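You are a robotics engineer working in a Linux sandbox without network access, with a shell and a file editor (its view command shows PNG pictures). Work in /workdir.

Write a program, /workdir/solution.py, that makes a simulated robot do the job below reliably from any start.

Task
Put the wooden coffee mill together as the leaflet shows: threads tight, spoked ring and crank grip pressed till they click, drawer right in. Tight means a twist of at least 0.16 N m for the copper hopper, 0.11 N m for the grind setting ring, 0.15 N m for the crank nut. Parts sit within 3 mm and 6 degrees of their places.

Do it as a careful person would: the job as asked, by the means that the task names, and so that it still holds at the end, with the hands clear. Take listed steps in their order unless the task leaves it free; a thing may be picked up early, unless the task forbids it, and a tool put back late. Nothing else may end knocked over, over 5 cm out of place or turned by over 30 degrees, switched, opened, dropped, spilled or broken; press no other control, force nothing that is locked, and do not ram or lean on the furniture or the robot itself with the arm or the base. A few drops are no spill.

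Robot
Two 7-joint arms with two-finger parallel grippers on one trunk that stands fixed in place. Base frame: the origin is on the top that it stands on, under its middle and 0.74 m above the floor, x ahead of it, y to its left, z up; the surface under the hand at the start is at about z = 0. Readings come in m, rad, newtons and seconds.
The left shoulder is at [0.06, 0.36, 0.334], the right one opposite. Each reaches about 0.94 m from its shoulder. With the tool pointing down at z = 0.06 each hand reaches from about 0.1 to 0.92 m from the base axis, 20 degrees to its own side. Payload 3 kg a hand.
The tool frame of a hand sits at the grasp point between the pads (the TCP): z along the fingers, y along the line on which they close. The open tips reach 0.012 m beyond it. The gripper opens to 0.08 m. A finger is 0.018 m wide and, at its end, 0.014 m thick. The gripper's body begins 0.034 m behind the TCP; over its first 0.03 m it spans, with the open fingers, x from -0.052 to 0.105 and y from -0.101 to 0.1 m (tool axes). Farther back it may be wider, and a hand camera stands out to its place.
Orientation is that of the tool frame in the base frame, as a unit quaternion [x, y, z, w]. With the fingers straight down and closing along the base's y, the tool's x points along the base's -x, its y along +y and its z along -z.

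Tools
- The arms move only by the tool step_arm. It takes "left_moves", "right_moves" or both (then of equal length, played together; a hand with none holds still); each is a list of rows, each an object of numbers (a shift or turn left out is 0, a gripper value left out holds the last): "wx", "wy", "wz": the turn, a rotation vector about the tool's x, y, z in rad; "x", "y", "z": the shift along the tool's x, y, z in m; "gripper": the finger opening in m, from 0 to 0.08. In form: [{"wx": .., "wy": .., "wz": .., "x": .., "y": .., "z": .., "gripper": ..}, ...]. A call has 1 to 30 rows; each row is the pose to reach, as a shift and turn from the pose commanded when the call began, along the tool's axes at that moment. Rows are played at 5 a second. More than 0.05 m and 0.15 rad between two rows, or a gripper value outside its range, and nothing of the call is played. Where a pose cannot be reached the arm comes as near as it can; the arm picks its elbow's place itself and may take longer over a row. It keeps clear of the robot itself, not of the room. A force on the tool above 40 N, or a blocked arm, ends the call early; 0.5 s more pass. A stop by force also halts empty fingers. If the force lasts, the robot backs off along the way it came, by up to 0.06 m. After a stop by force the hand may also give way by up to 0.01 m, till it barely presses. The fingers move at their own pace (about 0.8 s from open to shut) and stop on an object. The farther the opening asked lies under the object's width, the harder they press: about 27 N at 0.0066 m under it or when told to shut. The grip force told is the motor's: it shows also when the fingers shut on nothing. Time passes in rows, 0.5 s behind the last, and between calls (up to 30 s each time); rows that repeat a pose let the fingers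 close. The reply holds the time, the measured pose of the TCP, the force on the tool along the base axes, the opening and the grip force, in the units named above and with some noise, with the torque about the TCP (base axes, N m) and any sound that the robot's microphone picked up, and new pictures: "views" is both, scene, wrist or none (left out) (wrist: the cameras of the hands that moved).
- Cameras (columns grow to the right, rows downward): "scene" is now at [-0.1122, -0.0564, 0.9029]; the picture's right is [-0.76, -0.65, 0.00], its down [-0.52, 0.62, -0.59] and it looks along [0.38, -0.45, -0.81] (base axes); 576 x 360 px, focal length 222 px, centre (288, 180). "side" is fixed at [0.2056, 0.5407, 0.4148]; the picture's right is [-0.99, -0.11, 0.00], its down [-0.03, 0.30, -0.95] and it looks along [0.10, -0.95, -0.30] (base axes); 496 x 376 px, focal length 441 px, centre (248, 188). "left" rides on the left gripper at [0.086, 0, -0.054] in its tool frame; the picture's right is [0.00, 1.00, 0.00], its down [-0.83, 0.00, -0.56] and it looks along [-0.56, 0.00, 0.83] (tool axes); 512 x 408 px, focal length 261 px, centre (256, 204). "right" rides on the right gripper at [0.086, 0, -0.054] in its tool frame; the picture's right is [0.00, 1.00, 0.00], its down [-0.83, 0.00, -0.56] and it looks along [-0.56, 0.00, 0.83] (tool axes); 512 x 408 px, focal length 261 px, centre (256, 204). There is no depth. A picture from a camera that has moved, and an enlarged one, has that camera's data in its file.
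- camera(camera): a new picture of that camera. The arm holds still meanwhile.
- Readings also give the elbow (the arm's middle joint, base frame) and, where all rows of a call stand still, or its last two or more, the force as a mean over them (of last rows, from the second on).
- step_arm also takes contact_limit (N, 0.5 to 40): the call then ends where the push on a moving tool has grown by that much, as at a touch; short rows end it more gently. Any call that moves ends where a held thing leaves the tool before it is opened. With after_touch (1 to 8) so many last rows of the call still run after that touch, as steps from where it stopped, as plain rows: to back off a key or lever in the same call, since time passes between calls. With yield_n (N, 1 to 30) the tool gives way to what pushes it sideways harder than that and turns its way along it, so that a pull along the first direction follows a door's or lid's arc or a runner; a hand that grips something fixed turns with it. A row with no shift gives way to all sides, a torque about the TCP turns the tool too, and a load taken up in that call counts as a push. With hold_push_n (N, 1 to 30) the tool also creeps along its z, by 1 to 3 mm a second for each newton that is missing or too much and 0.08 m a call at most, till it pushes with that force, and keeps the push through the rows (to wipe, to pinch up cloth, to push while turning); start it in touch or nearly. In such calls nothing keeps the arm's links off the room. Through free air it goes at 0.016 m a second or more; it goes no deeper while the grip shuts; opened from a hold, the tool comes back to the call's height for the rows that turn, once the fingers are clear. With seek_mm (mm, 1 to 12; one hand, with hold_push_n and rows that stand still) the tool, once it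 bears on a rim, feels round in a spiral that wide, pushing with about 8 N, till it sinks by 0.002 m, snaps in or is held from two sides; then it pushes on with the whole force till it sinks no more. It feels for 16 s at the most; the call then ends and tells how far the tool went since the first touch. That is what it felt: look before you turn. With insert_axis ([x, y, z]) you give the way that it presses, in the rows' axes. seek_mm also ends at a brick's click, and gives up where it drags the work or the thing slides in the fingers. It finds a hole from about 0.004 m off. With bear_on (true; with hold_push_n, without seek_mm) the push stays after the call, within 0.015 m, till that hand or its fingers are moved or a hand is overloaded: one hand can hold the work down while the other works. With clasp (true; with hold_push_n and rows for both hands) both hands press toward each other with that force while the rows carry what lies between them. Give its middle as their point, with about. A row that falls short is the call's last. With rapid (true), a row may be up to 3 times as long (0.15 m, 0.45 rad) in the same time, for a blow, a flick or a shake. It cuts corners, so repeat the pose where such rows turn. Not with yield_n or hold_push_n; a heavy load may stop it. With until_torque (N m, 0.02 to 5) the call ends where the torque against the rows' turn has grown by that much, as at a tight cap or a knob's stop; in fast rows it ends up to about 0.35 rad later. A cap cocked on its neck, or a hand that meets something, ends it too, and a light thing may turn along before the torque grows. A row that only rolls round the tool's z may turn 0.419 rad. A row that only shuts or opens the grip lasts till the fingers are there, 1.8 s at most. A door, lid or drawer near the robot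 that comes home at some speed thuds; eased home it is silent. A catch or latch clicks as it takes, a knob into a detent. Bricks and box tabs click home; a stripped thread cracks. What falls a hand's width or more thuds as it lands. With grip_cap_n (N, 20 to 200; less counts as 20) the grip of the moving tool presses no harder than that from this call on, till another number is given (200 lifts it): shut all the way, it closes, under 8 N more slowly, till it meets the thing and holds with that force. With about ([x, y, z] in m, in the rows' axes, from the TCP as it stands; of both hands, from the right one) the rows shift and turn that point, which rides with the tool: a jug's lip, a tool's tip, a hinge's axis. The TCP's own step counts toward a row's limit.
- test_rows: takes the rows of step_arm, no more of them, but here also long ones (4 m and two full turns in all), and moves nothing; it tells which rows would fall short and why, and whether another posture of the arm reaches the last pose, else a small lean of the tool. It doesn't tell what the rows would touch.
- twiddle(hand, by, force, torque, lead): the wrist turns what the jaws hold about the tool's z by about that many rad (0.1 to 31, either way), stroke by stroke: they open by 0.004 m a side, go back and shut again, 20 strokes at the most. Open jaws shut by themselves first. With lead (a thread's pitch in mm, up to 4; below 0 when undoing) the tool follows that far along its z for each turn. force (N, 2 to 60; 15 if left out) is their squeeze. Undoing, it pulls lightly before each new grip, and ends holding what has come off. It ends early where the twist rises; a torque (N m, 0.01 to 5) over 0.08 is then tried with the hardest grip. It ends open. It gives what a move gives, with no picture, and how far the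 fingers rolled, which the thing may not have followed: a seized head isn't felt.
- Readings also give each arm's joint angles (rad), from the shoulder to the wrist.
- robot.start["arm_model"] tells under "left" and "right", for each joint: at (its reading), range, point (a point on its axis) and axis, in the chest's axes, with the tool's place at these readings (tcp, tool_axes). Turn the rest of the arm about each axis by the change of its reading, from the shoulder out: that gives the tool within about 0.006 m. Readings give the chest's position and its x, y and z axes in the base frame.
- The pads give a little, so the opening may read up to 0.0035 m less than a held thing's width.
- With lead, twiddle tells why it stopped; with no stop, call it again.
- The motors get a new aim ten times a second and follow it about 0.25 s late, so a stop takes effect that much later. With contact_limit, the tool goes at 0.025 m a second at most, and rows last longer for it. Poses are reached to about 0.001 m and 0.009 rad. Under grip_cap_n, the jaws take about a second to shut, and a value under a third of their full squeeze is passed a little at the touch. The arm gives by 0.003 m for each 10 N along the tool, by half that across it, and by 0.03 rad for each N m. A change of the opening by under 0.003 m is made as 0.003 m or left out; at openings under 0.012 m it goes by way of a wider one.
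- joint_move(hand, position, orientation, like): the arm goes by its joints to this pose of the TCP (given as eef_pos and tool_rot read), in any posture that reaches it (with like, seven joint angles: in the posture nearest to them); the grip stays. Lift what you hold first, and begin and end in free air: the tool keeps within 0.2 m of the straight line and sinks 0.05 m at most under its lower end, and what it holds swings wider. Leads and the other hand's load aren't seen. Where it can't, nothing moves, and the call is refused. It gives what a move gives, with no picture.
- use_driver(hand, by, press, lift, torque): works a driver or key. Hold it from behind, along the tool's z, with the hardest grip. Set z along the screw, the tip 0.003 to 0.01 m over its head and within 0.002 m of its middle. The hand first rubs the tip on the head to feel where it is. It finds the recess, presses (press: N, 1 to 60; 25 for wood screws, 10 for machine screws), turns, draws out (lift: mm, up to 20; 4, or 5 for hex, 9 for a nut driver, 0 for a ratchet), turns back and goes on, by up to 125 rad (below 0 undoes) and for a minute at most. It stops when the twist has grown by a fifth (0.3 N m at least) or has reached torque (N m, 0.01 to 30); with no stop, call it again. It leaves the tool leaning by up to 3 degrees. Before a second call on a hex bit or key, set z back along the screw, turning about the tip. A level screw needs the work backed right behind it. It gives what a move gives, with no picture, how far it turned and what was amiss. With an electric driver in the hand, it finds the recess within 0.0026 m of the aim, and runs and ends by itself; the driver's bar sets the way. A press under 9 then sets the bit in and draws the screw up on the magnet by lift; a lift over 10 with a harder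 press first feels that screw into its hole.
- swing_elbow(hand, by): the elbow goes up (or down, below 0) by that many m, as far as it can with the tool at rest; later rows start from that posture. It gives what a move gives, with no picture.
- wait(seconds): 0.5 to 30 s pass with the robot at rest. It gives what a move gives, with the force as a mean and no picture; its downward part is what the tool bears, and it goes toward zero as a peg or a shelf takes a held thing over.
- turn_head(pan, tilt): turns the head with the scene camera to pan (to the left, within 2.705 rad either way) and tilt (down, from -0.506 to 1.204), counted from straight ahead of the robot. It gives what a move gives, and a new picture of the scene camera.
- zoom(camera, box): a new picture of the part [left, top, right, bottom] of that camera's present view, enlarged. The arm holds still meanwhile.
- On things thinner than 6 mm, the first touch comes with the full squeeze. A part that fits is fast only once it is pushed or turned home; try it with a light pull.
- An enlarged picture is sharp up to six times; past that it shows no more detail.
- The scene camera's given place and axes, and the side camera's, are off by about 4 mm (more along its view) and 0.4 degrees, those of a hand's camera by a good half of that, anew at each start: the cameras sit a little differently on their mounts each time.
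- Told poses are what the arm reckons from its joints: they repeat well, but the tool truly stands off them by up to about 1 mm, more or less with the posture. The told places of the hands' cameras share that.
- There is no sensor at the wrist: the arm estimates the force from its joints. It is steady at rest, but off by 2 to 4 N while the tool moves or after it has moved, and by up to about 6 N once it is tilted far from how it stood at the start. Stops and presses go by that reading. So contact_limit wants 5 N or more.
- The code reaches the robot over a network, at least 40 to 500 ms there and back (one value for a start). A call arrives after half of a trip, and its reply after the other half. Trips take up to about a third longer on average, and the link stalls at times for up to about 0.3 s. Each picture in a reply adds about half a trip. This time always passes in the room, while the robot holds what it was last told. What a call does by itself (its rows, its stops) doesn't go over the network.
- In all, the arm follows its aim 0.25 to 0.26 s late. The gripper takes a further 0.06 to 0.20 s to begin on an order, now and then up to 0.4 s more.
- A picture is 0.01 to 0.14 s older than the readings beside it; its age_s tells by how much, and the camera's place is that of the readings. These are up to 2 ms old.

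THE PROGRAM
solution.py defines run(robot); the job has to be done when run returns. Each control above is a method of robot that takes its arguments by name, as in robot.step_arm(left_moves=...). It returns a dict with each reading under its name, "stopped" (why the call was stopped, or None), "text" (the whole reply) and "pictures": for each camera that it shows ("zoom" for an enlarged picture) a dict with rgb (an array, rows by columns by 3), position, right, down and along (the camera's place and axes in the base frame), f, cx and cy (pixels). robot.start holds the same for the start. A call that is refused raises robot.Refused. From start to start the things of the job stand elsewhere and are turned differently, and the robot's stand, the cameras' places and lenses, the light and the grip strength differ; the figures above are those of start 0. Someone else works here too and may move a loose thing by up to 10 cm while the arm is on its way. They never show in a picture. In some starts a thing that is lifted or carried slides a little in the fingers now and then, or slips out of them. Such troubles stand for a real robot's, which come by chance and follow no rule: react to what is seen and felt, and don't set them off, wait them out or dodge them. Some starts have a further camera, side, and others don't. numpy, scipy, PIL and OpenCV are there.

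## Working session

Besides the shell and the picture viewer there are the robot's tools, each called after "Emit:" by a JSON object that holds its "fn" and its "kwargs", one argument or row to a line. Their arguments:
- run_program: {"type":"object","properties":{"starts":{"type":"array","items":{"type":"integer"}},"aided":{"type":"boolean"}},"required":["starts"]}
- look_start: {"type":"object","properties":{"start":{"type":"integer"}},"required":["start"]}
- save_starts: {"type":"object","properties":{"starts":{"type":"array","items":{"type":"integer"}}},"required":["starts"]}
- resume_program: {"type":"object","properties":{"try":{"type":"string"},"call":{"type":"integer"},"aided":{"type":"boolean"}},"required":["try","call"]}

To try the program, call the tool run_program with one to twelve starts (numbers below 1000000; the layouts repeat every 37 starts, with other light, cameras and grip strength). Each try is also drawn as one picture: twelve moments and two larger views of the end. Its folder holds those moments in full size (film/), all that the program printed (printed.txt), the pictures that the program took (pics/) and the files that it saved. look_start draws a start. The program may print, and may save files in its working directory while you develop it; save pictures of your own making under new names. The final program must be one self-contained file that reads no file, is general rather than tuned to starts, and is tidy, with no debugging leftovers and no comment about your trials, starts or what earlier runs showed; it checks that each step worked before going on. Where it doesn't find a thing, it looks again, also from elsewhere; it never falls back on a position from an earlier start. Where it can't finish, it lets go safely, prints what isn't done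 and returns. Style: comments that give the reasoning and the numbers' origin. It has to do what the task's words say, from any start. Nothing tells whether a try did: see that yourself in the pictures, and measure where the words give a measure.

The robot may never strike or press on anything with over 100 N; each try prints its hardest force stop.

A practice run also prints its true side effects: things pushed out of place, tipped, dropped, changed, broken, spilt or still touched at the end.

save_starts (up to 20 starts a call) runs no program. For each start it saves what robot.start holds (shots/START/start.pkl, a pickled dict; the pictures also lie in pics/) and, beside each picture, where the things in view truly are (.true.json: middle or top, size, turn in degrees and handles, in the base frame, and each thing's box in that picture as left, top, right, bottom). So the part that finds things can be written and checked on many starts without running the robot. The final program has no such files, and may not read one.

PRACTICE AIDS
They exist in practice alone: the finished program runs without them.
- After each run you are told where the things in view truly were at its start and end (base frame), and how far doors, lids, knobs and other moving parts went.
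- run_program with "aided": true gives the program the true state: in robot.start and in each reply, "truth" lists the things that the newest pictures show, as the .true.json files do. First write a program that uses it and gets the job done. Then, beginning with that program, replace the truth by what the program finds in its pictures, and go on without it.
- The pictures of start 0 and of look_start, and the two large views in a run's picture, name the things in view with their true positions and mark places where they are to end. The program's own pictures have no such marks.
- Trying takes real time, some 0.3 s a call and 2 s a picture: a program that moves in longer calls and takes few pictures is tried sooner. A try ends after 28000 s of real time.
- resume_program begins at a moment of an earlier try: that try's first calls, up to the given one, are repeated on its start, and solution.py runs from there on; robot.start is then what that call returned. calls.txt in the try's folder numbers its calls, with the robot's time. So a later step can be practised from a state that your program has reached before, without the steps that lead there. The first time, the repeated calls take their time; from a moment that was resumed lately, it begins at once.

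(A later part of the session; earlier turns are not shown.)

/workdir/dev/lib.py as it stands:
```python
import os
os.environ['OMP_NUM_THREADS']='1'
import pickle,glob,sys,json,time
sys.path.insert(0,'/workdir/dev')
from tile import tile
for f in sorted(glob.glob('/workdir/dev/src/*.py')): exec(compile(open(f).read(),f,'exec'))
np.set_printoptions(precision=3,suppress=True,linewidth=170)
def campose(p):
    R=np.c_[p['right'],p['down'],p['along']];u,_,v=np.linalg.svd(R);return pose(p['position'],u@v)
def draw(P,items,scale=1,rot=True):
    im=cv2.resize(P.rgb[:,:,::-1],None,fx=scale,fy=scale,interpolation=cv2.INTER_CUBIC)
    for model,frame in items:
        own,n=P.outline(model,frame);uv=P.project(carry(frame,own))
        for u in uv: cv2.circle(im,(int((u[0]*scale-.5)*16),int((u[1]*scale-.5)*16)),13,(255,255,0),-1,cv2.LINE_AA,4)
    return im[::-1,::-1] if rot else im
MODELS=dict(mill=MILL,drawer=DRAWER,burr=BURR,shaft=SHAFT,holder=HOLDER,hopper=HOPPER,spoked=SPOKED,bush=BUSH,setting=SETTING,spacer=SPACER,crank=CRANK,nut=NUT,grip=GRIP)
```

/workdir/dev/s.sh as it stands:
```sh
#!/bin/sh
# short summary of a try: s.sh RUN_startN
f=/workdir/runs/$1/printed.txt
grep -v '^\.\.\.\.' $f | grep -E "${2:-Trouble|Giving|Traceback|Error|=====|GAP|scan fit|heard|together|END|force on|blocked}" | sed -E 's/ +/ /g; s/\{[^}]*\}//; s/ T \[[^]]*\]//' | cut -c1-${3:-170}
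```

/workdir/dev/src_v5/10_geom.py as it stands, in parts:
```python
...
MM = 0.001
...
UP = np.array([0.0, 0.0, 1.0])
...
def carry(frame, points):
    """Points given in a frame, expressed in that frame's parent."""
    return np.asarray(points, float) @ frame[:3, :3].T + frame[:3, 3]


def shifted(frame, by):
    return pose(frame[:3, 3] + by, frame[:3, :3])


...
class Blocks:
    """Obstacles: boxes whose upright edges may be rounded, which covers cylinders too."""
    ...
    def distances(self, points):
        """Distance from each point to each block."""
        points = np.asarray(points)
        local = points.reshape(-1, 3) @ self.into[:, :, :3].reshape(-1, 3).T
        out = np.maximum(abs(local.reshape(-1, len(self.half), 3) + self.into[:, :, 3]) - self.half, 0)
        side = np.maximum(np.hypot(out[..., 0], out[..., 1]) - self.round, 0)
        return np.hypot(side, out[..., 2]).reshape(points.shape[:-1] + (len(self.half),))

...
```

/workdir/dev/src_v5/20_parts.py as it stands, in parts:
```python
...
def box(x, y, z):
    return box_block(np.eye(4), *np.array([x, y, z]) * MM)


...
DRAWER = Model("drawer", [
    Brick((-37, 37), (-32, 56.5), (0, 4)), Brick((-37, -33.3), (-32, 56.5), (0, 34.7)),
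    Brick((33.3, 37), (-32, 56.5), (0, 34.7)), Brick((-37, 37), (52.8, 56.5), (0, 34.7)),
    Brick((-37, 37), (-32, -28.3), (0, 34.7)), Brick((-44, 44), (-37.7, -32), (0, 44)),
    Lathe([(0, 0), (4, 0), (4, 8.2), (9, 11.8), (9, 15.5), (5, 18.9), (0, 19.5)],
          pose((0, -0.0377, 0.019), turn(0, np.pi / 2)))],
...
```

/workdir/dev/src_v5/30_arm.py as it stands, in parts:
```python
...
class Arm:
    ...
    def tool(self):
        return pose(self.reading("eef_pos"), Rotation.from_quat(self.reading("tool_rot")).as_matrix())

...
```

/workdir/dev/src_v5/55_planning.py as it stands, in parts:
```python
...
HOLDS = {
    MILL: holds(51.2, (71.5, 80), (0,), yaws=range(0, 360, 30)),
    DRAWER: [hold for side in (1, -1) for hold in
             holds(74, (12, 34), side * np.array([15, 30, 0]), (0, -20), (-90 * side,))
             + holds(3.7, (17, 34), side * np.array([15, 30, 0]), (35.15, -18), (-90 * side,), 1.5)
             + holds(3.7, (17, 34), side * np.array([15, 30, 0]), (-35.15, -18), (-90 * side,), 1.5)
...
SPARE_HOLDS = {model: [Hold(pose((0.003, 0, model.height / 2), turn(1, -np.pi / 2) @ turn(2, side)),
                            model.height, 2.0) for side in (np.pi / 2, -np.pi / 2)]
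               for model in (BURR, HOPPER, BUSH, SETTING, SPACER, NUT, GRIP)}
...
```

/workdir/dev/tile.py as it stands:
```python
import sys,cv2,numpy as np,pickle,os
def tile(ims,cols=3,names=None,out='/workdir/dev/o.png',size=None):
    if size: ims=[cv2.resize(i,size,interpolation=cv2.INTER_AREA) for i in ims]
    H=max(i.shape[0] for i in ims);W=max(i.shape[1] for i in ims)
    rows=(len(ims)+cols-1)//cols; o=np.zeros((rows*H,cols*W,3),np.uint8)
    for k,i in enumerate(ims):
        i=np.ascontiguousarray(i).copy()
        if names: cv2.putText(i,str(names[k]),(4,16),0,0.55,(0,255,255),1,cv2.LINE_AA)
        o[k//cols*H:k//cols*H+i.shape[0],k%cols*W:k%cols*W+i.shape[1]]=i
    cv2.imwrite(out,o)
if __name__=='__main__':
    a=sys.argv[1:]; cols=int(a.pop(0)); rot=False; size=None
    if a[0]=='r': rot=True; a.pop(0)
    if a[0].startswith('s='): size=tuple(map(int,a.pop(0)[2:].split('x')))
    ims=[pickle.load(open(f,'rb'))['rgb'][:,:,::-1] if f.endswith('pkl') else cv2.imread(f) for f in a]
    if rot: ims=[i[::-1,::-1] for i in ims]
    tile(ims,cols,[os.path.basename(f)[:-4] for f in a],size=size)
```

```bash
cd /workdir; for s in 0 7 13 20 22 30 31; do echo -n "$s: "; grep -o 'SURVEY.*' runs/042_start$s/printed.txt | grep -o 'body[^;]*'| tr '\n' ' '; awk '/=====/{st=$3 substr($4,1,4)} / mill at /&&/side [lr]/{match($0,/\[ *[-0-9.]+ +[-0-9.]+ +[-0-9.]+ *\] yaw [-0-9.]+/); split(substr($0,RSTART+1,RLENGTH),a,/[] ]+/); i=(a[1]=="")?2:1; y=a[i+4]; if(!n++||(y-p>2||p-y>2)||(a[i]-px)^2+(a[i+1]-py)^2>25){printf "%s(%.0f,%.0f,y%.0f) ",st,a[i],a[i+1],y}; p=y; px=a[i]; py=a[i+1]}' runs/042_start$s/printed.txt; echo; done; for s in 0 13 22 31; do echo "-- $s"; sh dev/s.sh 042_start$s 'Trouble'; done
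```

```text
0: body [ 428. -314.] y-98 t0 surveyt(428,-314,y82) start_drawerdraw(429,-315,y-98) screw_oncopp(428,-314,y-101) 
7: body [ 378. -121.] y-100 t0 surveyt(378,-121,y80) start_drawerdraw(378,-121,y-100) screw_oncopp(377,-120,y-104) 
13: body [ 428. -417.] y-87 t0 surveyt(428,-417,y93) start_drawerdraw(426,-417,y-69) start_drawerdraw(428,-417,y-74) start_drawerdraw(427,-418,y-54) screw_oncopp(430,-417,y-60) 
20: body [ 401. -216.] y-5 t0 surveyt(404,-216,y-5) start_drawerdraw(401,-217,y-70) screw_oncopp(408,-214,y-76) 
22: body [ 433. -110.] y-176 t0 surveyt(434,-109,y4) start_drawerdraw(433,-110,y-176) screw_oncopp(435,-109,y179) 
30: body [416. -99.] y1 t0 surveyt(417,-101,y1) start_drawerdraw(416,-99,y-64) screw_oncopp(418,-97,y-70) 
31: body [ 408. -127.] y-90 t0 surveyt(408,-127,y90) start_drawerdraw(408,-127,y-90) 
-- 0
Trouble: the drawer slipped out of the fingers. Trying again.
Trouble: the fingers did not close on the crank spacer. Trying again.
Trouble: the bronze bush slipped out of the fingers. Trying again.
Trouble: the crank grip is not where it was. Trying again.
-- 13
Trouble: no way to bring the drawer. Trying again.
Trouble: the crank grip is not where it was. Trying again.
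Trouble: the crank does not point as in the leaflet. Trying again.
-- 22
-- 31
Trouble: the hand met something on its way to the drawer. Trying again.
Trouble: the hand met something on its way to the drawer. Trying again.
Trouble: the crank grip is not where it was. Trying again.
```

```bash
cd /workdir; cat dev/src/65_survey.py dev/src/45_scan.py
```

```text
# --------------------------------------------------------------------------------------
# Finding the room and the parts: with the head first, then with the hand cameras where the
# robot or a large part was in the way.
# --------------------------------------------------------------------------------------
SURE = 0.66         # merit at which a part counts as found; one in full view gives 0.75 and more
MAYBE = 0.45        # and at which its place is worth a closer look
TILE = np.array([96, 60])       # the head's picture is sharp up to six times
UPSIDE_DOWN = turn(1, np.pi)
TOP_HEAVY = (BUSH, GRIP)        # these fall over by themselves
SHAFT_IN_HOLDER = 3.5 * MM


def robot_blocks(arms):
    """The robot's own post and the feet of its arms."""
    blocks = [round_block(np.eye(4), 0.05, (0, 0.2)), box_block(np.eye(4), (-0.2, 0.02), (-0.05, 0.05), (0, 0.75))]
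    for arm in arms:
        foot = upright(*arm.shoulder[:2])
        blocks += [round_block(foot, 0.075, (0, 0.27)), box_block(foot, (-0.16, 0), (-0.075, 0.075), (0, 0.14)),
                   box_block(foot, (-0.16, 0.045), (-0.095, 0.095), (0, 0.025))]
    return blocks


class Finder(Hands):
    def __init__(self, cell):
        super().__init__(cell)
        self.pans = itertools.cycle((0, -0.15, 0.1))
        self.leaflets = []

    # ---- the room ----
    def unfold(self):
        """Parks the arms before anything is known: each stays within the room that it takes now and at rest."""
        cell = self.cell
        for arm in cell.arms:
            hand = arm.hand_balls(OPEN)
            links, tips = arm.balls(np.array([arm.joints, REST]), hand)
            centres = np.concatenate([links[:, ~UPPER_ARM], tips], 1)
            radii = np.r_[LINK_BALLS[~UPPER_ARM, 3], hand[:, 3]][:, None] + 0.025
            low, high = (centres - radii).min((0, 1)), (centres + radii).max((0, 1))
            cell.fixtures = robot_blocks(cell.arms) + [
                box_block(np.eye(4), (high[0], 2), (-2, 2), (0, 2)), box_block(np.eye(4), (-2, 2), (-2, low[1]), (0, 2)),
                box_block(np.eye(4), (0.15, 2), (-2, 2), (0, min(low[2], SHEET[2][2] * MM)))]
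            arm.park()

    def see_room(self, picture):
        """Finds the yellow tape that marks off this workplace, and the leaflets on either side of it."""
        ys = np.arange(-0.45, 0.45, 2 * MM)
        grid = np.stack(np.broadcast_arrays(np.arange(0.15, 0.6, 0.01)[:, None], ys, 0), -1)
        yellow = picture.at(picture.tone[..., 1] - picture.tone[..., 2], picture.project(grid))
        stripe = ndimage.uniform_filter1d(np.median(yellow[:, 9:-9] - np.maximum(yellow[:, :-18], yellow[:, 18:]), 0), 5)
        if stripe.max() < 0.15:
            raise Trouble("the yellow tape is not in view")
        tape, leaflets = ys[9 + stripe.argmax()], []
        for aside in (-0.29, 0.27):
            frame = upright(0.5, tape + aside)
            frame, _ = best_turn(picture, LEAFLET, frame, frame[:3, 3], np.arange(-10, 11) * DEG, 0.13, 4 * MM)
            frame, share = fit(picture, LEAFLET, frame, frame, [0.01, 0.01, 0, 0, 0, 0.05], 8 * MM)
            if share < GOOD_FIT:
                raise Trouble("a leaflet is not in view")
            leaflets.append(frame)
        self.furnish(tape, leaflets)

    def furnish(self, tape, leaflets):
        """Sets up what must not be touched. The distances were measured in pictures of the bench."""
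        cell = self.cell
        self.leaflets = leaflets
        # From where the tape passes the neighbour's leaflet: walls, two cups, the rest of their kit.
        mark = upright(leaflets[1][0, 3], tape)
        cell.tape, cell.wall, cell.front = tape, tape - 0.705, mark[0, 3] + 0.195
        cell.fixtures = robot_blocks(cell.arms) + [
            box_block(mark, (-2, 2), (-2, -0.705), (0, 2)), box_block(mark, (0.195, 2), (-2, 2), (0, 2)),
            round_block(mark @ upright(-0.09, 0.083), 0.048, (0, 0.067)),
            round_block(mark @ upright(-0.22, 0.072), 0.052, (0, 0.072)),
            box_block(mark, (-0.36, 0.2), (0.13, 0.75), (0, 0.075)), box_block(mark, (-0.13, 0.2), (0.2, 0.75), (0, 0.16))]
        for frame in leaflets:
            cell.fixtures += [box_block(frame @ pose(rot=turn(1, 30 * DEG)), (-0.003, 0.03), (-0.21, 0.21), (0, 0.31)),
                              box_block(frame, (0, 0.2), (-0.21, 0.21), (0, 0.005))]

    # ---- the parts ----
    @property
    def area(self):
        return [(0.0, self.cell.front - 0.01), (self.cell.wall + 0.01, self.cell.tape + 0.13)]

    def missing(self):
        return [self.cell.things[model] for model in MATERIALS if self.cell.things[model].frame is None]

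    def overview(self):
        """One sharp picture of the workplace, put together from enlarged ones of the head camera."""
        cell = self.cell
        for arm in cell.arms:
            arm.park()
        shot = cell.call("turn_head", pan=next(self.pans), tilt=1.1)["pictures"]["scene"]
        whole = Picture(shot, shifted(told_camera(shot), cell.head_error))
        if cell.tape is None:
            self.see_room(whole)
        corners = whole.project(np.array(list(itertools.product(*self.area, [0]))))
        counts = np.minimum(np.ceil(np.ptp(corners, axis=0) / TILE), whole.size // TILE).astype(int)
        first = np.clip(corners.min(0), 0, whole.size - counts * TILE).astype(int)
        tiles = [[cell.call("zoom", camera="scene", box=[int(n) for n in (u, v, u + TILE[0], v + TILE[1])])
                  ["pictures"]["zoom"] for u in first[0] + TILE[0] * np.arange(counts[0])]
                 for v in first[1] + TILE[1] * np.arange(counts[1])]
        rgb = np.vstack([np.hstack([tile["rgb"] for tile in row]) for row in tiles])
        return Picture(dict(tiles[0][0], rgb=rgb), whole.camera)

    def scan(self, picture, viewer):
        """Makes a picture ready to be searched; viewer is the arm whose camera took it, if any."""
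        cell, balls = self.cell, []
        for arm in cell.arms:
            hand = arm.hand_balls(arm.width)
            if arm is viewer:
                hand = hand[len(HAND_BALLS):]
            links, tips = arm.balls(arm.joints, hand)
            balls += [np.c_[tips, hand[:, 3] + 5 * MM], np.c_[links, LINK_BALLS[:, 3]]]
        blocks = [(frame, half, radius) for frame, half, radius in cell.fixtures if half[2] < 0.2]
        blocks += [block for thing in cell.standing() for block in thing.blocks]
        return Scan(picture, np.vstack(balls), blocks, self.area, cell.tape)

    def find_in(self, scan, thing, viewer):
        """The best (pose, merit) that a scan gives for a part."""
        model, holder = thing.model, self.cell.things[HOLDER]
        if model is SHAFT:
            options = [scan.find(SHAFT, [SHAFT.on_side])] if thing.upset else []
            if holder.frame is not None:
                frame = holder.frame @ pose((0, 0, SHAFT_IN_HOLDER))
                thing.hint = frame[:3, 3] if thing.hint is None else thing.hint
                options.append(fit(scan.picture, SHAFT, frame, frame, [2 * MM, 2 * MM, 0, DEG, DEG, 0]))
            return max(options, key=lambda option: option[1], default=(None, 0.0))
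        rots = [np.eye(3)]
        if model.round and (thing.upset or model in TOP_HEAVY):
            # Burr and spacer are the same either way up.
            rots += [model.on_side] + [UPSIDE_DOWN] * (model not in (BURR, SPACER))
        frame, merit = scan.find(model, rots)
        if viewer and model.round and merit > MAYBE and (len(rots) > 1 or merit < SURE):
            # From afar a fallen part looks much like a standing one.
            closer = self.cell.look(viewer, carry(frame, model.middle), model.size + 0.05)
            return self.scan(closer, viewer).find(model, rots)
        return frame, merit

    def search_in(self, picture, viewer=None):
        """Looks for the missing parts in a picture; gives its scan."""
        scan = self.scan(picture, viewer)
        for thing in self.missing():
            frame, merit = self.find_in(scan, thing, viewer)
            # A small shape also fits on a corner of a large thing that is not found yet.
            if merit > SURE + 0.07 * (self.missing()[0].model.size > max(thing.model.size, 0.1)):
                thing.frame = frame
                scan.cover(thing.blocks)
                picture.screens += [(solid, frame) for solid in thing.model.solids]
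            elif merit > MAYBE:
                thing.hint = carry(frame, thing.model.middle)
        for model in TOP_HEAVY if viewer is None else []:
            thing = self.cell.things[model]
            if thing in self.cell.loose():
                thing.lose(thing.middle)
        return scan

    def search_table(self, scan=None):
        """Takes the hand cameras over the table till nothing is missing; scan is one already made."""
        cell = self.cell
        places = np.array(list(itertools.product(*(np.arange(low, high, 0.02) for low, high in self.area), [0.01])))
        places = places[Blocks(cell.fixtures).distance(places) > 0.015]
        for distance in (0.3, 0.24):
            unseen, tried = places if scan is None else places[~scan.sees(places)], []
            while self.missing():
                # First where a part was lost or glimpsed, else where the most is left to be seen.
                hints = [np.r_[thing.hint[:2], 0.01] for thing in self.missing() if thing.hint is not None]
                hints = [hint for hint in hints if all(norm(hint - point) > 0.04 for point in tried)]
                unseen = unseen[cell.blocks().distance(unseen) > 0.009]
                if hints:
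                    point = hints[0]
                elif len(unseen):
                    point = unseen[cKDTree(unseen).query_ball_point(unseen, 0.1, return_length=True).argmax()]
                else:
                    break
                unseen, tried = unseen[norm(unseen - point) > 0.03], tried + [point]
                arm = self.face(point, distance, cell.arms, self.clear_headings(point))
                if arm:
                    unseen = unseen[~self.search_in(cell.look(arm, point, distance), arm).sees(unseen)]
            # The second round takes nothing for granted: a part may be anywhere, any way up.
            scan = None
            for thing in self.missing():
                thing.upset = True
        if self.missing():
            raise Trouble(f"the {self.missing()[0]} is nowhere to be seen")

    def clear_headings(self, point):
        """The headings along which a hand camera has nothing between itself and a point."""
        back = -hand_rot(0) @ self.cell.mount[self.cell.right][:3, 2]
        lines = point + np.arange(0.02, 0.3, 0.01)[:, None, None] * (turn(2, YAWS) @ back)
        room = np.minimum(self.cell.blocks().distance(lines).min(0), 0.02)
        return YAWS[room >= min(room.max(), 0.012) - 0.005]

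    def open_sides(self, picture, quarters):
        """Of these quarter turns of the mill, those that a picture leaves possible for its opening."""
        unseen = []
        for quarter in quarters:
            frame = self.cell.mill.frame @ upright(0, 0, 0, quarter * np.pi / 2)
            own, normals = picture.outline(POSTS, frame)
            if len(own) < 20 or unit(carry(inverse(frame), picture.eye) - POSTS.middle)[1] > -0.25:
                unseen.append(quarter)
            elif picture.agreement(picture.project(carry(frame, own)), normals, 1.5).mean() > 0.5:
                return [quarter]
        return unseen

    def see_opening(self):
        """Looks at the mill's sides till the open one is known; from above all four are alike."""
        cell = self.cell
        ahead = yaw_of(cell.mill.frame) + np.pi / 2
        quarters = sorted(range(4), key=lambda quarter: -np.cos(ahead + quarter * np.pi / 2))
        for quarter in list(quarters):
            if quarter in quarters and len(quarters) > 1:
                headings = ahead + np.array([0, -25, 25, -45, 45]) * DEG + quarter * np.pi / 2
                arm = self.face(cell.mill.middle, 0.21, cell.arms, headings)
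                if arm:
                    quarters = self.open_sides(self.see_mill(arm), quarters)
        if len(quarters) != 1:
            raise Trouble("the mill's opening is not seen")
        cell.set_mill(cell.mill.frame @ upright(0, 0, 0, quarters[0] * np.pi / 2))

    def survey(self):
        cell = self.cell
        if cell.tape is None:
            self.unfold()
        scan = self.search_in(self.overview())
        for arm in cell.arms:
            cell.calibrate(arm)
        if cell.mill.frame is not None and not cell.head_error.any():
            # The head's camera is off by up to a centimetre at the table; a hand's tells by how much.
            by_head = cell.mill.frame
            self.inspect(cell.arms)
            cell.head_error = (cell.mill.frame - by_head)[:3, 3] * (1, 1, 0)
            for thing in cell.standing([cell.mill]):
                thing.frame = shifted(thing.frame, cell.head_error)
            self.furnish(cell.tape + cell.head_error[1], [shifted(frame, cell.head_error) for frame in self.leaflets])
        self.search_table(scan)
        self.see_opening()

    def survey_again(self):
        """Forgets where the loose things were and finds them anew; someone may have moved any of them."""
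        cell = self.cell
        picture = self.overview()
        for reach, yaw_reach in ((0.015, 4 * DEG), (0.11, 40 * DEG)):
            frame, share = cell.search(picture, cell.assembly(), cell.mill.frame, reach, yaw_reach)
            if share > SURE:
                cell.set_mill(frame)
                break
        for thing in cell.standing(cell.fitted):
            thing.lose(thing.middle, thing.lies or thing.upset)
        self.search_table(self.search_in(picture))


class Scan:
    """A picture that is searched for parts whose place is not known.

    Each part makes a patch of its own tint on the table. The shapes are first laid on these
    patches, and the best of them then on the picture's edges."""

    def __init__(self, picture, robot_balls, blocks, area, tape):
        """blocks: what is known to stand in the view. area: the x and y ranges to be searched."""
        self.picture, size = picture, picture.size
        rays = picture.rays(np.stack(np.meshgrid(*(np.arange(2, side, 4) for side in size)), -1))
        towards = robot_balls[:, :3] - picture.eye
        blind = (rays @ towards.T > np.sqrt(np.maximum(norm(towards) ** 2 - robot_balls[:, 3] ** 2, 0))).any(-1)
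        ground = picture.eye[:2] + rays[..., :2] * picture.eye[2] / np.maximum(-rays[..., 2:], 1e-3)
        table = ((ground > np.min(area, 1)) & (ground < np.max(area, 1))).all(-1) & ~blind
        blind, self.bare, near_tape = (
            cv2.resize(mask.astype(np.uint8), tuple(size), interpolation=cv2.INTER_NEAREST)
            for mask in (blind, table, abs(ground[..., 1] - tape) < 0.03))
        picture.blind = blind > 0
        self.cover(blocks)
        # Logarithms against the table's colour take out light and colour cast. Shade is warmer
        # by a fixed share of its darkness; with that taken out too, shadows vanish.
        tone = np.log(cv2.GaussianBlur(picture.rgb.astype(np.float32), (0, 0), 1.2) + 4)
        tone -= np.median(tone[(self.bare > 0) | ~self.bare.any()][::7], 0)
        red, yellow = np.moveaxis(tone[..., :2] - tone[..., 1:] + tone.mean(2, keepdims=True) * np.float32((0.08, 0.11)), 2, 0)
        # The grain of the wood varies twice as much in yellow as in red.
        self.hue, strength = np.arctan2(yellow / 2, red), np.hypot(yellow / 2, red)
        on_tape = (near_tape > 0) & (yellow > 0) & (abs(red + 0.03 * yellow) < 0.04)
        self.strength = strength * ~on_tape
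        # Glare and black show no tint; only the shade right under a thing is as dark.
        self.layers = {GLARE: np.clip((picture.rgb[..., 1] - 235.0) / 12, 0, 1),
                       BLACK: np.clip((-0.9 - tone.mean(2)) / 0.3, 0, 1) * (strength < 0.25)}
        self.foreign = np.maximum(np.clip(self.strength / 0.04 - 1, 0, 1), self.layers[GLARE])

    def on_level(self, pixel, height):
        ray = self.picture.rays(np.asarray(pixel, float))
        return self.picture.eye + ray * (self.picture.eye[2] - height) / max(-ray[2], 0.05)

    def cover(self, blocks):
        """Takes what these blocks hide out of the search."""
        for block in blocks:
            points = block_corners(block, 2 * MM)
            points = points[(points - self.picture.eye) @ self.picture.camera[:3, 2] > 0.02]
            if len(points) > 2:
                cv2.fillConvexPoly(self.bare, cv2.convexHull(self.picture.project(points).astype(np.int32)), 0)

    def patches(self, layer):
        """Where a layer is high over more than 5 mm; gaps of that size are closed."""
        grain = self.picture.pixel_size(self.on_level(self.picture.size / 2, 0))
        disc = cv2.getStructuringElement(cv2.MORPH_ELLIPSE, (int(5 * MM / grain) | 1,) * 2)
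        return cv2.morphologyEx(cv2.morphologyEx(self.bare * (layer > 0.5), cv2.MORPH_CLOSE, disc), cv2.MORPH_OPEN, disc)

    def sees(self, points):
        """Which of these points on the table are seen to be empty."""
        pixels = self.picture.project(points)
        return self.picture.shows(pixels, 10) & self.picture.at(self.bare > self.patches(self.foreign), pixels)

    def likeness(self, model):
        """Per pixel, how well it goes with one of the part's materials (0 to 1)."""
        for material in set(MATERIALS[model]) - set(self.layers):
            hue, spread, least = material
            self.layers[material] = (np.clip(2 - abs(wrap(self.hue / DEG - hue, 360)) / spread, 0, 1)
                                     * np.clip(2 * self.strength / least - 1.5, 0, 1))
        return np.max([self.layers[material] for material in MATERIALS[model]], 0)

    def lay_on(self, model, frame, likeness, reach):
        """Shifts a part till its silhouette is full of its tint and has none of it round about.

        Gives the pose, and how far that is so (0 to 1). What is hidden counts for neither."""
        picture, step = self.picture, model.size / 28
        shifts = int(reach / step)
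        ticks = np.arange(-24 - shifts, 25 + shifts) * step
        level = carry(frame, model.middle) + np.stack(np.broadcast_arrays(ticks[:, None], ticks, 0), -1)
        pixels = picture.project(level)
        seen = picture.at(self.bare, pixels) * picture.shows(pixels) > 0
        like, foreign = picture.at(likeness, pixels), picture.at(self.foreign, pixels)
        beyond = 2 * level[shifts:shifts + 49, shifts:shifts + 49].reshape(-1, 3) - picture.eye
        inside = hidden(picture.eye, beyond, [(solid, frame) for solid in model.solids]).reshape(49, 49)
        filled = ndimage.binary_fill_holes(inside)
        around = ndimage.binary_dilation(filled, iterations=3) & ~filled
        full, spilt = (cv2.matchTemplate(np.float32(layer), np.float32(mask / max(mask.sum(), 1)), cv2.TM_CCORR)
                       for layer, mask in ((np.where(seen, like, 0.4), inside),
                                           (np.where(seen, np.maximum(like, foreign / 2), 0.4), around)))
        best = np.unravel_index((full - spilt).argmax(), full.shape)
        return shifted(frame, np.r_[np.array(best) - shifts, 0] * step), (full - spilt)[best]

    def find(self, model, rots):
        """The best (pose, merit) for a part that rests turned in one of these ways."""
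        picture, likeness, guesses = self.picture, self.likeness(model), []
        labels = ndimage.label(self.patches(likeness))[0]
        for (rows, columns), rot in itertools.product(ndimage.value_indices(labels, ignore_value=0).values(), rots):
            centre, radius = cv2.minEnclosingCircle(np.float32(np.c_[columns, rows]))
            middle = self.on_level(centre, carry(model.resting(rot), model.middle)[2])
            radius *= picture.pixel_size(middle)
            if radius > 0.25 * model.size:
                # The patch may be a piece of the part, or hold its neighbours as well.
                reach = min(abs(radius - 0.45 * model.size), 0.1) + 0.15 * model.size
                yaws = [0] if model.round and abs(rot[2, 2]) > 0.99 else range(0, 90 if model is MILL else 360, 12)
                tries = [self.lay_on(model, upright(*middle[:2], 0, yaw * DEG) @ model.resting(rot), likeness, reach)
                         for yaw in yaws]
                guesses += [(*found, len(yaws) > 1) for found in sorted(tries, key=lambda found: -found[1])[:5]]
        found = []
        for frame, score, turns in sorted(guesses, key=lambda guess: -guess[1])[:8]:
            if score > 0.35:
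                yaws = np.arange(-8, 9, 2) * DEG if turns else [0]
                frame, _ = best_turn(picture, model, frame, carry(frame, model.middle), yaws,
                                     model.size / 15, model.size / 60)
                frame, share = fit(picture, model, frame, pose(carry(frame, model.middle)),
                                   [3 * MM, 3 * MM, 0, 0, 0, 0.1 * turns], max(model.size / 50, MM))
                # In doubt, a part stands upright.
                found.append((frame, (share + self.lay_on(model, frame, likeness, 0)[1] + 0.05 * (frame[2, 2] - 1)) / 2))
        return max(found, key=lambda option: option[1], default=(None, 0.0))
```

```bash
cd /workdir; F='s/ +/ /g; s/\{[^}]*\}//; s/ T \[[^]]*\]//; s/stopped in row//'; grep -v '^\.\.\.\.' runs/042_start13/printed.txt | sed -n '/===== aim_crank/,$p' | sed -E "$F" | grep -v 'mill at' | cut -c1-130; for s in 0 7 22 31; do grep -v '^\.\.\.\.' runs/042_start$s/printed.txt | sed -n '/===== aim_crank/,$p' | sed -E "$F" | grep -E 'crank at' | cut -c1-130; echo; done;  grep -v '^\.\.\.\.' runs/042_start13/printed.txt | sed -n '/===== start_drawer/,/Trouble/p' | sed -E "$F" | cut -c1-150;  grep -v '^\.\.\.\.' runs/042_start31/printed.txt | sed -n '/===== start_drawer/,/===== push/p' | sed -E "$F" | cut -c1-150
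```

```text
[566] ===== aim_crank crank grip t 1826 real 3277
[571] fit086 crank at [ 430.22 -417.59 160.51] yaw 156.1 tilt 0.2 share 0.93 
[586] fit089 crank at [ 430.83 -418.29 160.79] yaw -55.9 tilt 0.7 share 0.91 
[601] fit092 crank at [ 430.88 -418.36 160.9 ] yaw -56.9 tilt 0.7 share 0.90 
[616] fit095 crank at [ 430.47 -418.22 160.89] yaw -57.3 tilt 0.8 share 0.92 
Trouble: the crank does not point as in the leaflet. Trying again.
[633] fit098 crank at [ 430.34 -418.01 160.92] yaw -56.9 tilt 0.6 share 0.91 
[648] fit101 crank at [ 430.78 -418.15 160.87] yaw -57.8 tilt 0.3 share 0.93 
[663] fit104 crank at [ 430.84 -417.75 161.07] yaw -60.2 tilt 0.2 share 0.91 
The coffee mill is put together.
[667] END real 3599
[586] fit090 crank at [ 427.13 -313.91 160.08] yaw 154.9 tilt 0.4 share 0.97 
[601] fit093 crank at [ 427.77 -314.73 160.19] yaw -101.4 tilt 0.5 share 0.89 

[710] fit110 crank at [ 376.76 -119.53 160.1 ] yaw 114.8 tilt 0.9 share 0.92 
[725] fit113 crank at [ 376.9 -120.78 160.14] yaw -107.1 tilt 1.0 share 0.89 
[740] fit116 crank at [ 376.39 -120.5 160.36] yaw -103.2 tilt 1.3 share 0.92 

[467] fit073 crank at [ 432.88 -108.2 160.07] yaw 96.2 tilt 0.5 share 0.93 
[484] fit076 crank at [ 434.25 -109.19 159.92] yaw 178.9 tilt 1.8 share 0.82 

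[559] fit083 crank at [ 407.78 -127.01 161.11] yaw 95.5 tilt 0.6 share 0.92 
[576] fit086 crank at [ 408.73 -127.89 160.52] yaw -94.3 tilt 0.4 share 0.91 
[591] fit089 crank at [ 407.62 -128.04 160.75] yaw -91.2 tilt 1.2 share 0.91 

[55] ===== start_drawer drawer t 167 real 889
[59] fit009 mill body at [ 427.85 -416.67 -1.15] yaw -87.4 tilt 0.0 share 0.92 ERR [ 0.9 -0.7] along 0.8 side r
[67] fit010 mill at [ 426.43 -417.26 0.47] yaw -69.0 tilt 0.0 share 0.59 ERR [-0.6 -0.3] along -0.6 side r
[67] plan drawer right cost 12.1+8.1 w74 pitch -30 skew 0 in way ['crank spacer'] uses [('r', 4.6), ('r', 4.9), ('r', 5.2)] 3.8s
[67] move drawer right cost 2.7+1.1 w74 pitch -15 skew 0 in way [] [ 0.1 -0.57] -> [ 0.32 -0.69] 5.4s
[72] fit011 drawer at [ 93.54 -571.46 -1.13] yaw 110.1 tilt 0.0 share 0.86 ERR [-2.3 -0.4] along 2.3 side r
[82] fit012 in hand moved [-0.28 -0.16 0.61] [0.1 0.21 0.27] [0.86, 0.81, 0.84, 0.67]
[88] fit013 drawer at [ 300.26 -700.17 -1.06] yaw 120.1 tilt 0.0 share 0.85 ERR [-1.6 -1.1] along 1.9 side r
[88] plan drawer right cost 7.4+5.2 w4 pitch -15 skew 0 in way ['crank spacer'] uses [('r', 5.0), ('r', 4.7), ('r', 5.2)] 6.4s
[88] move crank spacer right cost 1.6+0.6 w20 pitch 20 skew 0 in way [] [ 0.3 -0.51] -> [ 0.47 -0.24] 3.3s
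[93] fit014 crank spacer at [ 299.32 -505.53 -0.04] yaw 0.0 tilt 0.0 share 0.88 ERR [ 0.3 -0.5] along 0.3 side r
[101] fit015 in hand moved [-0.1 0.04 0.07] [-0.09 0.12 -0.03] [0.8, 0.85, 0.85, 0.85]
[107] fit016 crank spacer at [ 464.75 -235.85 -0.05] yaw -0.0 tilt 0.0 share 0.88 ERR [-0.2 0.1] along -0.2 side r
[107] plan drawer right cost 4.5+2.2 w4 pitch 15 skew 0 in way [] uses [('r', 2.2), ('r', 2.6), ('r', 2.4)] 1.2s
[111] fit017 mill at [ 427.66 -417.31 -0.92] yaw -74.3 tilt 0.0 share 0.91 ERR [ 0.7 -0.3] along 0.5 side r
[115] fit018 drawer at [ 302.27 -699.45 -1.1 ] yaw 120.2 tilt 0.0 share 0.87 ERR [ 0.4 -0.4] along 0.2 side r
[117] step_arm r  [ 300.5 -659.8 31.8] F [-2.5, -0.5, 0.0] w 17.6 |  6 (right hand): touch
Trouble: no way to bring the drawer. Trying again.
[44] ===== start_drawer drawer t 103 real 829
[44] plan drawer left cost 8.4+3.8 w4 pitch 0 skew 0 in way ['crank'] uses [('l', 3.6), ('l', 3.6), ('l', 3.7)] 7.4s
[44] move crank left cost 2.8+1.4 w7 pitch 0 skew 0 in way [] [ 0.29 -0.07] -> [ 0.15 -0.05] 1.3s
[51] fit008 crank at [292.46 -72.15 -0.37] yaw -94.9 tilt 0.0 share 0.90 ERR [ 0.4 -0. ] along 0.4 side l
[59] fit009 in hand moved [-0.16 -0.02 0.44] [0.16 1.06 0.07] [0.87, 0.88, 0.85, 0.88]
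[65] fit010 crank at [ 93.15 -92.08 -0.42] yaw 40.2 tilt 0.0 share 0.85 ERR [-0.4 0.2] along 0.4 side l
[65] plan drawer left cost 6.0+1.3 w4 pitch 0 skew 0 in way [] uses [('l', 0.9), ('l', 1.0), ('l', 1.5)] 6.3s
[72] fit011 mill at [ 408. -127.47 -0.49] yaw -90.0 tilt 0.0 share 0.89 ERR [1. 0.5] along 1.0 side l
[76] fit012 drawer at [ 292.79 -420.49 -0.72] yaw 70.1 tilt 0.0 share 0.85 ERR [ 1. -0.6] along 1.1 side l
[78] step_arm l  [ 322. -393.9 47.8] F [-0.3, 2.2, 2.2] w 17.3 |  4 (left hand): touch
[79] step_arm l  [ 322.5 -394. 47.8] F [-1.5, 0.0, 1.8] w 17.7 |  8 (left hand): touch
Trouble: the hand met something on its way to the drawer. Trying again.
[82] plan drawer left cost 5.4+1.7 w4 pitch 0 skew 0 in way [] uses [('l', 1.0), ('l', 1.3), ('l', 1.3)] 6.9s
[86] fit013 mill at [ 407.76 -127.3 -0.61] yaw -90.0 tilt 0.0 share 0.89 ERR [0.8 0.7] along 0.8 side l
[90] fit014 drawer at [ 292.78 -420.4 -0.77] yaw 70.1 tilt 0.0 share 0.82 ERR [ 1. -0.5] along 1.1 side l
[92] step_arm l  [ 322.5 -393.5 47.7] F [-0.7, -1.0, 1.0] w 18.0 |  5 (left hand): touch
[93] step_arm l  [ 322.6 -394.2 47.8] F [-2.4, -0.7, -1.0] w 18.0 |  7 (left hand): touch
Trouble: the hand met something on its way to the drawer. Trying again.
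[108] fit015 mill at [ 408.88 -127.51 -0.43] yaw -89.8 tilt 0.0 share 0.95 ERR [1.9 0.5] along 1.8 side s
[108] scan fit016 None holde 0.91 drawe 0.72 shaft 0.84 hoppe 0.79 ring 0.85 crank 0.80 burr 0.80 ring 0.85 grip 0.79 t84 nut 0.77 bush 0.83 space 0.8
[113] scan fit017 right grip 0.74 t84 bush 0.00 | missing ['bronze bush'] 6s
[117] scan fit018 right bush 0.94 | missing [] 5s
[117] plan drawer left cost 6.0+1.3 w4 pitch 0 skew 0 in way [] uses [('l', 1.1), ('l', 1.1), ('l', 1.2)] 6.9s
[124] fit019 mill at [ 407.86 -127.55 -0.53] yaw -89.9 tilt 0.0 share 0.89 ERR [0.9 0.4] along 0.9 side l
[128] fit020 drawer at [ 290.41 -420.27 -0.77] yaw 70.0 tilt 0.0 share 0.78 ERR [-2.4 0.7] along 2.5 side l
[136] fit021 in hand moved [ 0.55 -0.07 0.29] [0.29 0.34 0.13] [0.76, 0.8, 0.77, 0.71]
[141] ===== push_drawer drawer t 374 real 1205
```

```bash
cd /workdir/dev; cat > t17.py <<'E'
from lib import *
def finger_pts(opening):
    g=np.array([(x,y,z) for x in np.linspace(-9,9,7) for y in np.linspace(0,14,5) for z in np.linspace(-6,12,10)]+[(x,y,z) for x in np.linspace(-11,11,7) for y in np.linspace(7,28,6) for z in np.linspace(-34,-6,10)])*MM+(0,opening/2,0)
    return np.vstack([g,g*(1,-1,1)])
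B=Blocks([box(*b) for b in [((-37,37),(-32,56.5),(0,4)),((-37,-33.3),(-32,56.5),(0,34.7)),((33.3,37),(-32,56.5),(0,34.7)),((-37,37),(52.8,56.5),(0,34.7)),((-37,37),(-32,-28.3),(0,34.7)),((-44,44),(-37.7,-32),(0,44))]])
for h in HOLDS[DRAWER]+SPARE_HOLDS[DRAWER]:
    p=np.vstack([carry(shifted(h.tool,z*UP),finger_pts(h.opening)) for z in np.arange(0,.05,.002)])
    d=B.distances(p).min(0)*1e3
    print('w%.0f'%(h.width*1e3),'tcp',(h.tool[:3,3]*1e3).round(0),'z',h.tool[:3,2].round(2),'cost',h.cost,'gaps L R back front board',d[1:].round(1))
E
python3 t17.py
```

```text
w74 tcp [  0. -21.  26.] z [-0.    0.26 -0.97] cost 0.0 gaps L R back front board [ 3.   3.  61.9  3.   0.9]
w74 tcp [  0. -22.  27.] z [-0.    0.5  -0.87] cost 0.3 gaps L R back front board [ 3.   3.  60.6  3.   0. ]
w74 tcp [  0. -20.  24.] z [ 0.  0. -1.] cost 0.6 gaps L R back front board [ 3.   3.  62.6  3.   3. ]
w4 tcp [ 35. -19.  31.] z [-0.    0.26 -0.97] cost 1.5 gaps L R back front board [31.6  7.  59.8  0.   0. ]
w4 tcp [ 35. -19.  32.] z [-0.    0.5  -0.87] cost 1.8 gaps L R back front board [31.6  7.  58.4  0.   0. ]
w4 tcp [ 35. -18.  29.] z [ 0.  0. -1.] cost 2.1 gaps L R back front board [31.6  7.  59.8  0.3  3. ]
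w4 tcp [-35. -19.  31.] z [-0.    0.26 -0.97] cost 1.5 gaps L R back front board [ 7.  31.6 59.8  0.   0. ]
w4 tcp [-35. -19.  32.] z [-0.    0.5  -0.87] cost 1.8 gaps L R back front board [ 7.  31.6 58.4  0.   0. ]
w4 tcp [-35. -18.  29.] z [ 0.  0. -1.] cost 2.1 gaps L R back front board [ 7.  31.6 59.8  0.3  3. ]
w74 tcp [-0. 11. 26.] z [ 0.   -0.26 -0.97] cost 2.0 gaps L R back front board [ 3.   3.  29.  27.5 31. ]
w74 tcp [-0. 12. 27.] z [ 0.   -0.5  -0.87] cost 2.3 gaps L R back front board [ 3.   3.  23.  26.2 29.7]
w4 tcp [-0. 55. 29.] z [ 0.  0. -1.] cost 2.0 gaps L R back front board [22.3 22.3  7.  46.1 49.8]
w4 tcp [-1. 55. 31.] z [ 0.34 -0.   -0.94] cost 2.3 gaps L R back front board [18.3 21.6  7.  46.1 49.8]
w4 tcp [ 1. 55. 31.] z [-0.34  0.   -0.94] cost 2.6 gaps L R back front board [21.6 18.3  7.  46.1 49.8]
w74 tcp [ -0. -21.  26.] z [ 0.    0.26 -0.97] cost 0.0 gaps L R back front board [ 3.   3.  61.9  3.   0.9]
w74 tcp [ -0. -22.  27.] z [ 0.    0.5  -0.87] cost 0.3 gaps L R back front board [ 3.   3.  60.6  3.   0. ]
w74 tcp [  0. -20.  24.] z [ 0.  0. -1.] cost 0.6 gaps L R back front board [ 3.   3.  62.6  3.   3. ]
w4 tcp [ 35. -19.  31.] z [ 0.    0.26 -0.97] cost 1.5 gaps L R back front board [31.6  7.  59.8  0.   0. ]
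w4 tcp [ 35. -19.  32.] z [ 0.    0.5  -0.87] cost 1.8 gaps L R back front board [31.6  7.  58.4  0.   0. ]
w4 tcp [ 35. -18.  29.] z [ 0.  0. -1.] cost 2.1 gaps L R back front board [31.6  7.  59.8  0.3  3. ]
w4 tcp [-35. -19.  31.] z [ 0.    0.26 -0.97] cost 1.5 gaps L R back front board [ 7.  31.6 59.8  0.   0. ]
w4 tcp [-35. -19.  32.] z [ 0.    0.5  -0.87] cost 1.8 gaps L R back front board [ 7.  31.6 58.4  0.   0. ]
w4 tcp [-35. -18.  29.] z [ 0.  0. -1.] cost 2.1 gaps L R back front board [ 7.  31.6 59.8  0.3  3. ]
w74 tcp [ 0. 11. 26.] z [-0.   -0.26 -0.97] cost 2.0 gaps L R back front board [ 3.   3.  29.  27.5 31. ]
w74 tcp [ 0. 12. 27.] z [-0.   -0.5  -0.87] cost 2.3 gaps L R back front board [ 3.   3.  23.  26.2 29.7]
w4 tcp [ 0. 55. 29.] z [ 0.  0. -1.] cost 2.0 gaps L R back front board [22.3 22.3  7.  46.1 49.8]
w4 tcp [ 1. 55. 31.] z [-0.34  0.   -0.94] cost 2.3 gaps L R back front board [21.6 18.3  7.  46.1 49.8]
w4 tcp [-1. 55. 31.] z [ 0.34  0.   -0.94] cost 2.6 gaps L R back front board [18.3 21.6  7.  46.1 49.8]
w4 tcp [35. 35. 29.] z [ 0.  0. -1.] cost 2.0 gaps L R back front board [31.6  7.   6.8 52.3 56. ]
w4 tcp [35. 36. 31.] z [-0.   -0.42 -0.91] cost 2.3 gaps L R back front board [31.6  7.   2.8 51.3 55. ]
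w4 tcp [35. 34. 31.] z [ 0.    0.42 -0.91] cost 2.6 gaps L R back front board [31.6  7.   5.8 43.9 43.6]
w4 tcp [35. 37. 31.] z [-0.   -0.77 -0.64] cost 2.9 gaps L R back front board [31.6  7.   0.  50.8 54.5]
w4 tcp [35. 35. 29.] z [ 0.  0. -1.] cost 2.0 gaps L R back front board [31.6  7.   6.8 52.3 56. ]
w4 tcp [35. 34. 31.] z [-0.    0.42 -0.91] cost 2.3 gaps L R back front board [31.6  7.   5.8 43.9 43.6]
w4 tcp [35. 36. 31.] z [ 0.   -0.42 -0.91] cost 2.6 gaps L R back front board [31.6  7.   2.8 51.3 55. ]
w4 tcp [35. 33. 31.] z [-0.    0.77 -0.64] cost 2.9 gaps L R back front board [31.6  7.   5.3 29.4 31.4]
w4 tcp [-2. 55. 31.] z [ 0.71 -0.   -0.71] cost 2.6 gaps L R back front board [ 8.6 20.7  7.  46.1 49.8]
w4 tcp [ 2. 55. 31.] z [-0.71  0.   -0.71] cost 2.9 gaps L R back front board [20.7  8.6  7.  46.1 49.8]
w4 tcp [-35.  35.  29.] z [ 0.  0. -1.] cost 2.0 gaps L R back front board [ 7.  31.6  6.8 52.3 56. ]
w4 tcp [-35.  36.  31.] z [-0.   -0.42 -0.91] cost 2.3 gaps L R back front board [ 7.  31.6  2.8 51.3 55. ]
w4 tcp [-35.  34.  31.] z [ 0.    0.42 -0.91] cost 2.6 gaps L R back front board [ 7.  31.6  5.8 43.9 43.6]
w4 tcp [-35.  37.  31.] z [-0.   -0.77 -0.64] cost 2.9 gaps L R back front board [ 7.  31.6  0.  50.8 54.5]
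w4 tcp [-35.  35.  29.] z [ 0.  0. -1.] cost 2.0 gaps L R back front board [ 7.  31.6  6.8 52.3 56. ]
w4 tcp [-35.  34.  31.] z [-0.    0.42 -0.91] cost 2.3 gaps L R back front board [ 7.  31.6  5.8 43.9 43.6]
w4 tcp [-35.  36.  31.] z [ 0.   -0.42 -0.91] cost 2.6 gaps L R back front board [ 7.  31.6  2.8 51.3 55. ]
w4 tcp [-35.  33.  31.] z [-0.    0.77 -0.64] cost 2.9 gaps L R back front board [ 7.  31.6  5.3 29.4 31.4]
w4 tcp [ 2. 55. 31.] z [-0.71  0.   -0.71] cost 2.6 gaps L R back front board [20.7  8.6  7.  46.1 49.8]
w4 tcp [-2. 55. 31.] z [ 0.71  0.   -0.71] cost 2.9 gaps L R back front board [ 8.6 20.7  7.  46.1 49.8]
```

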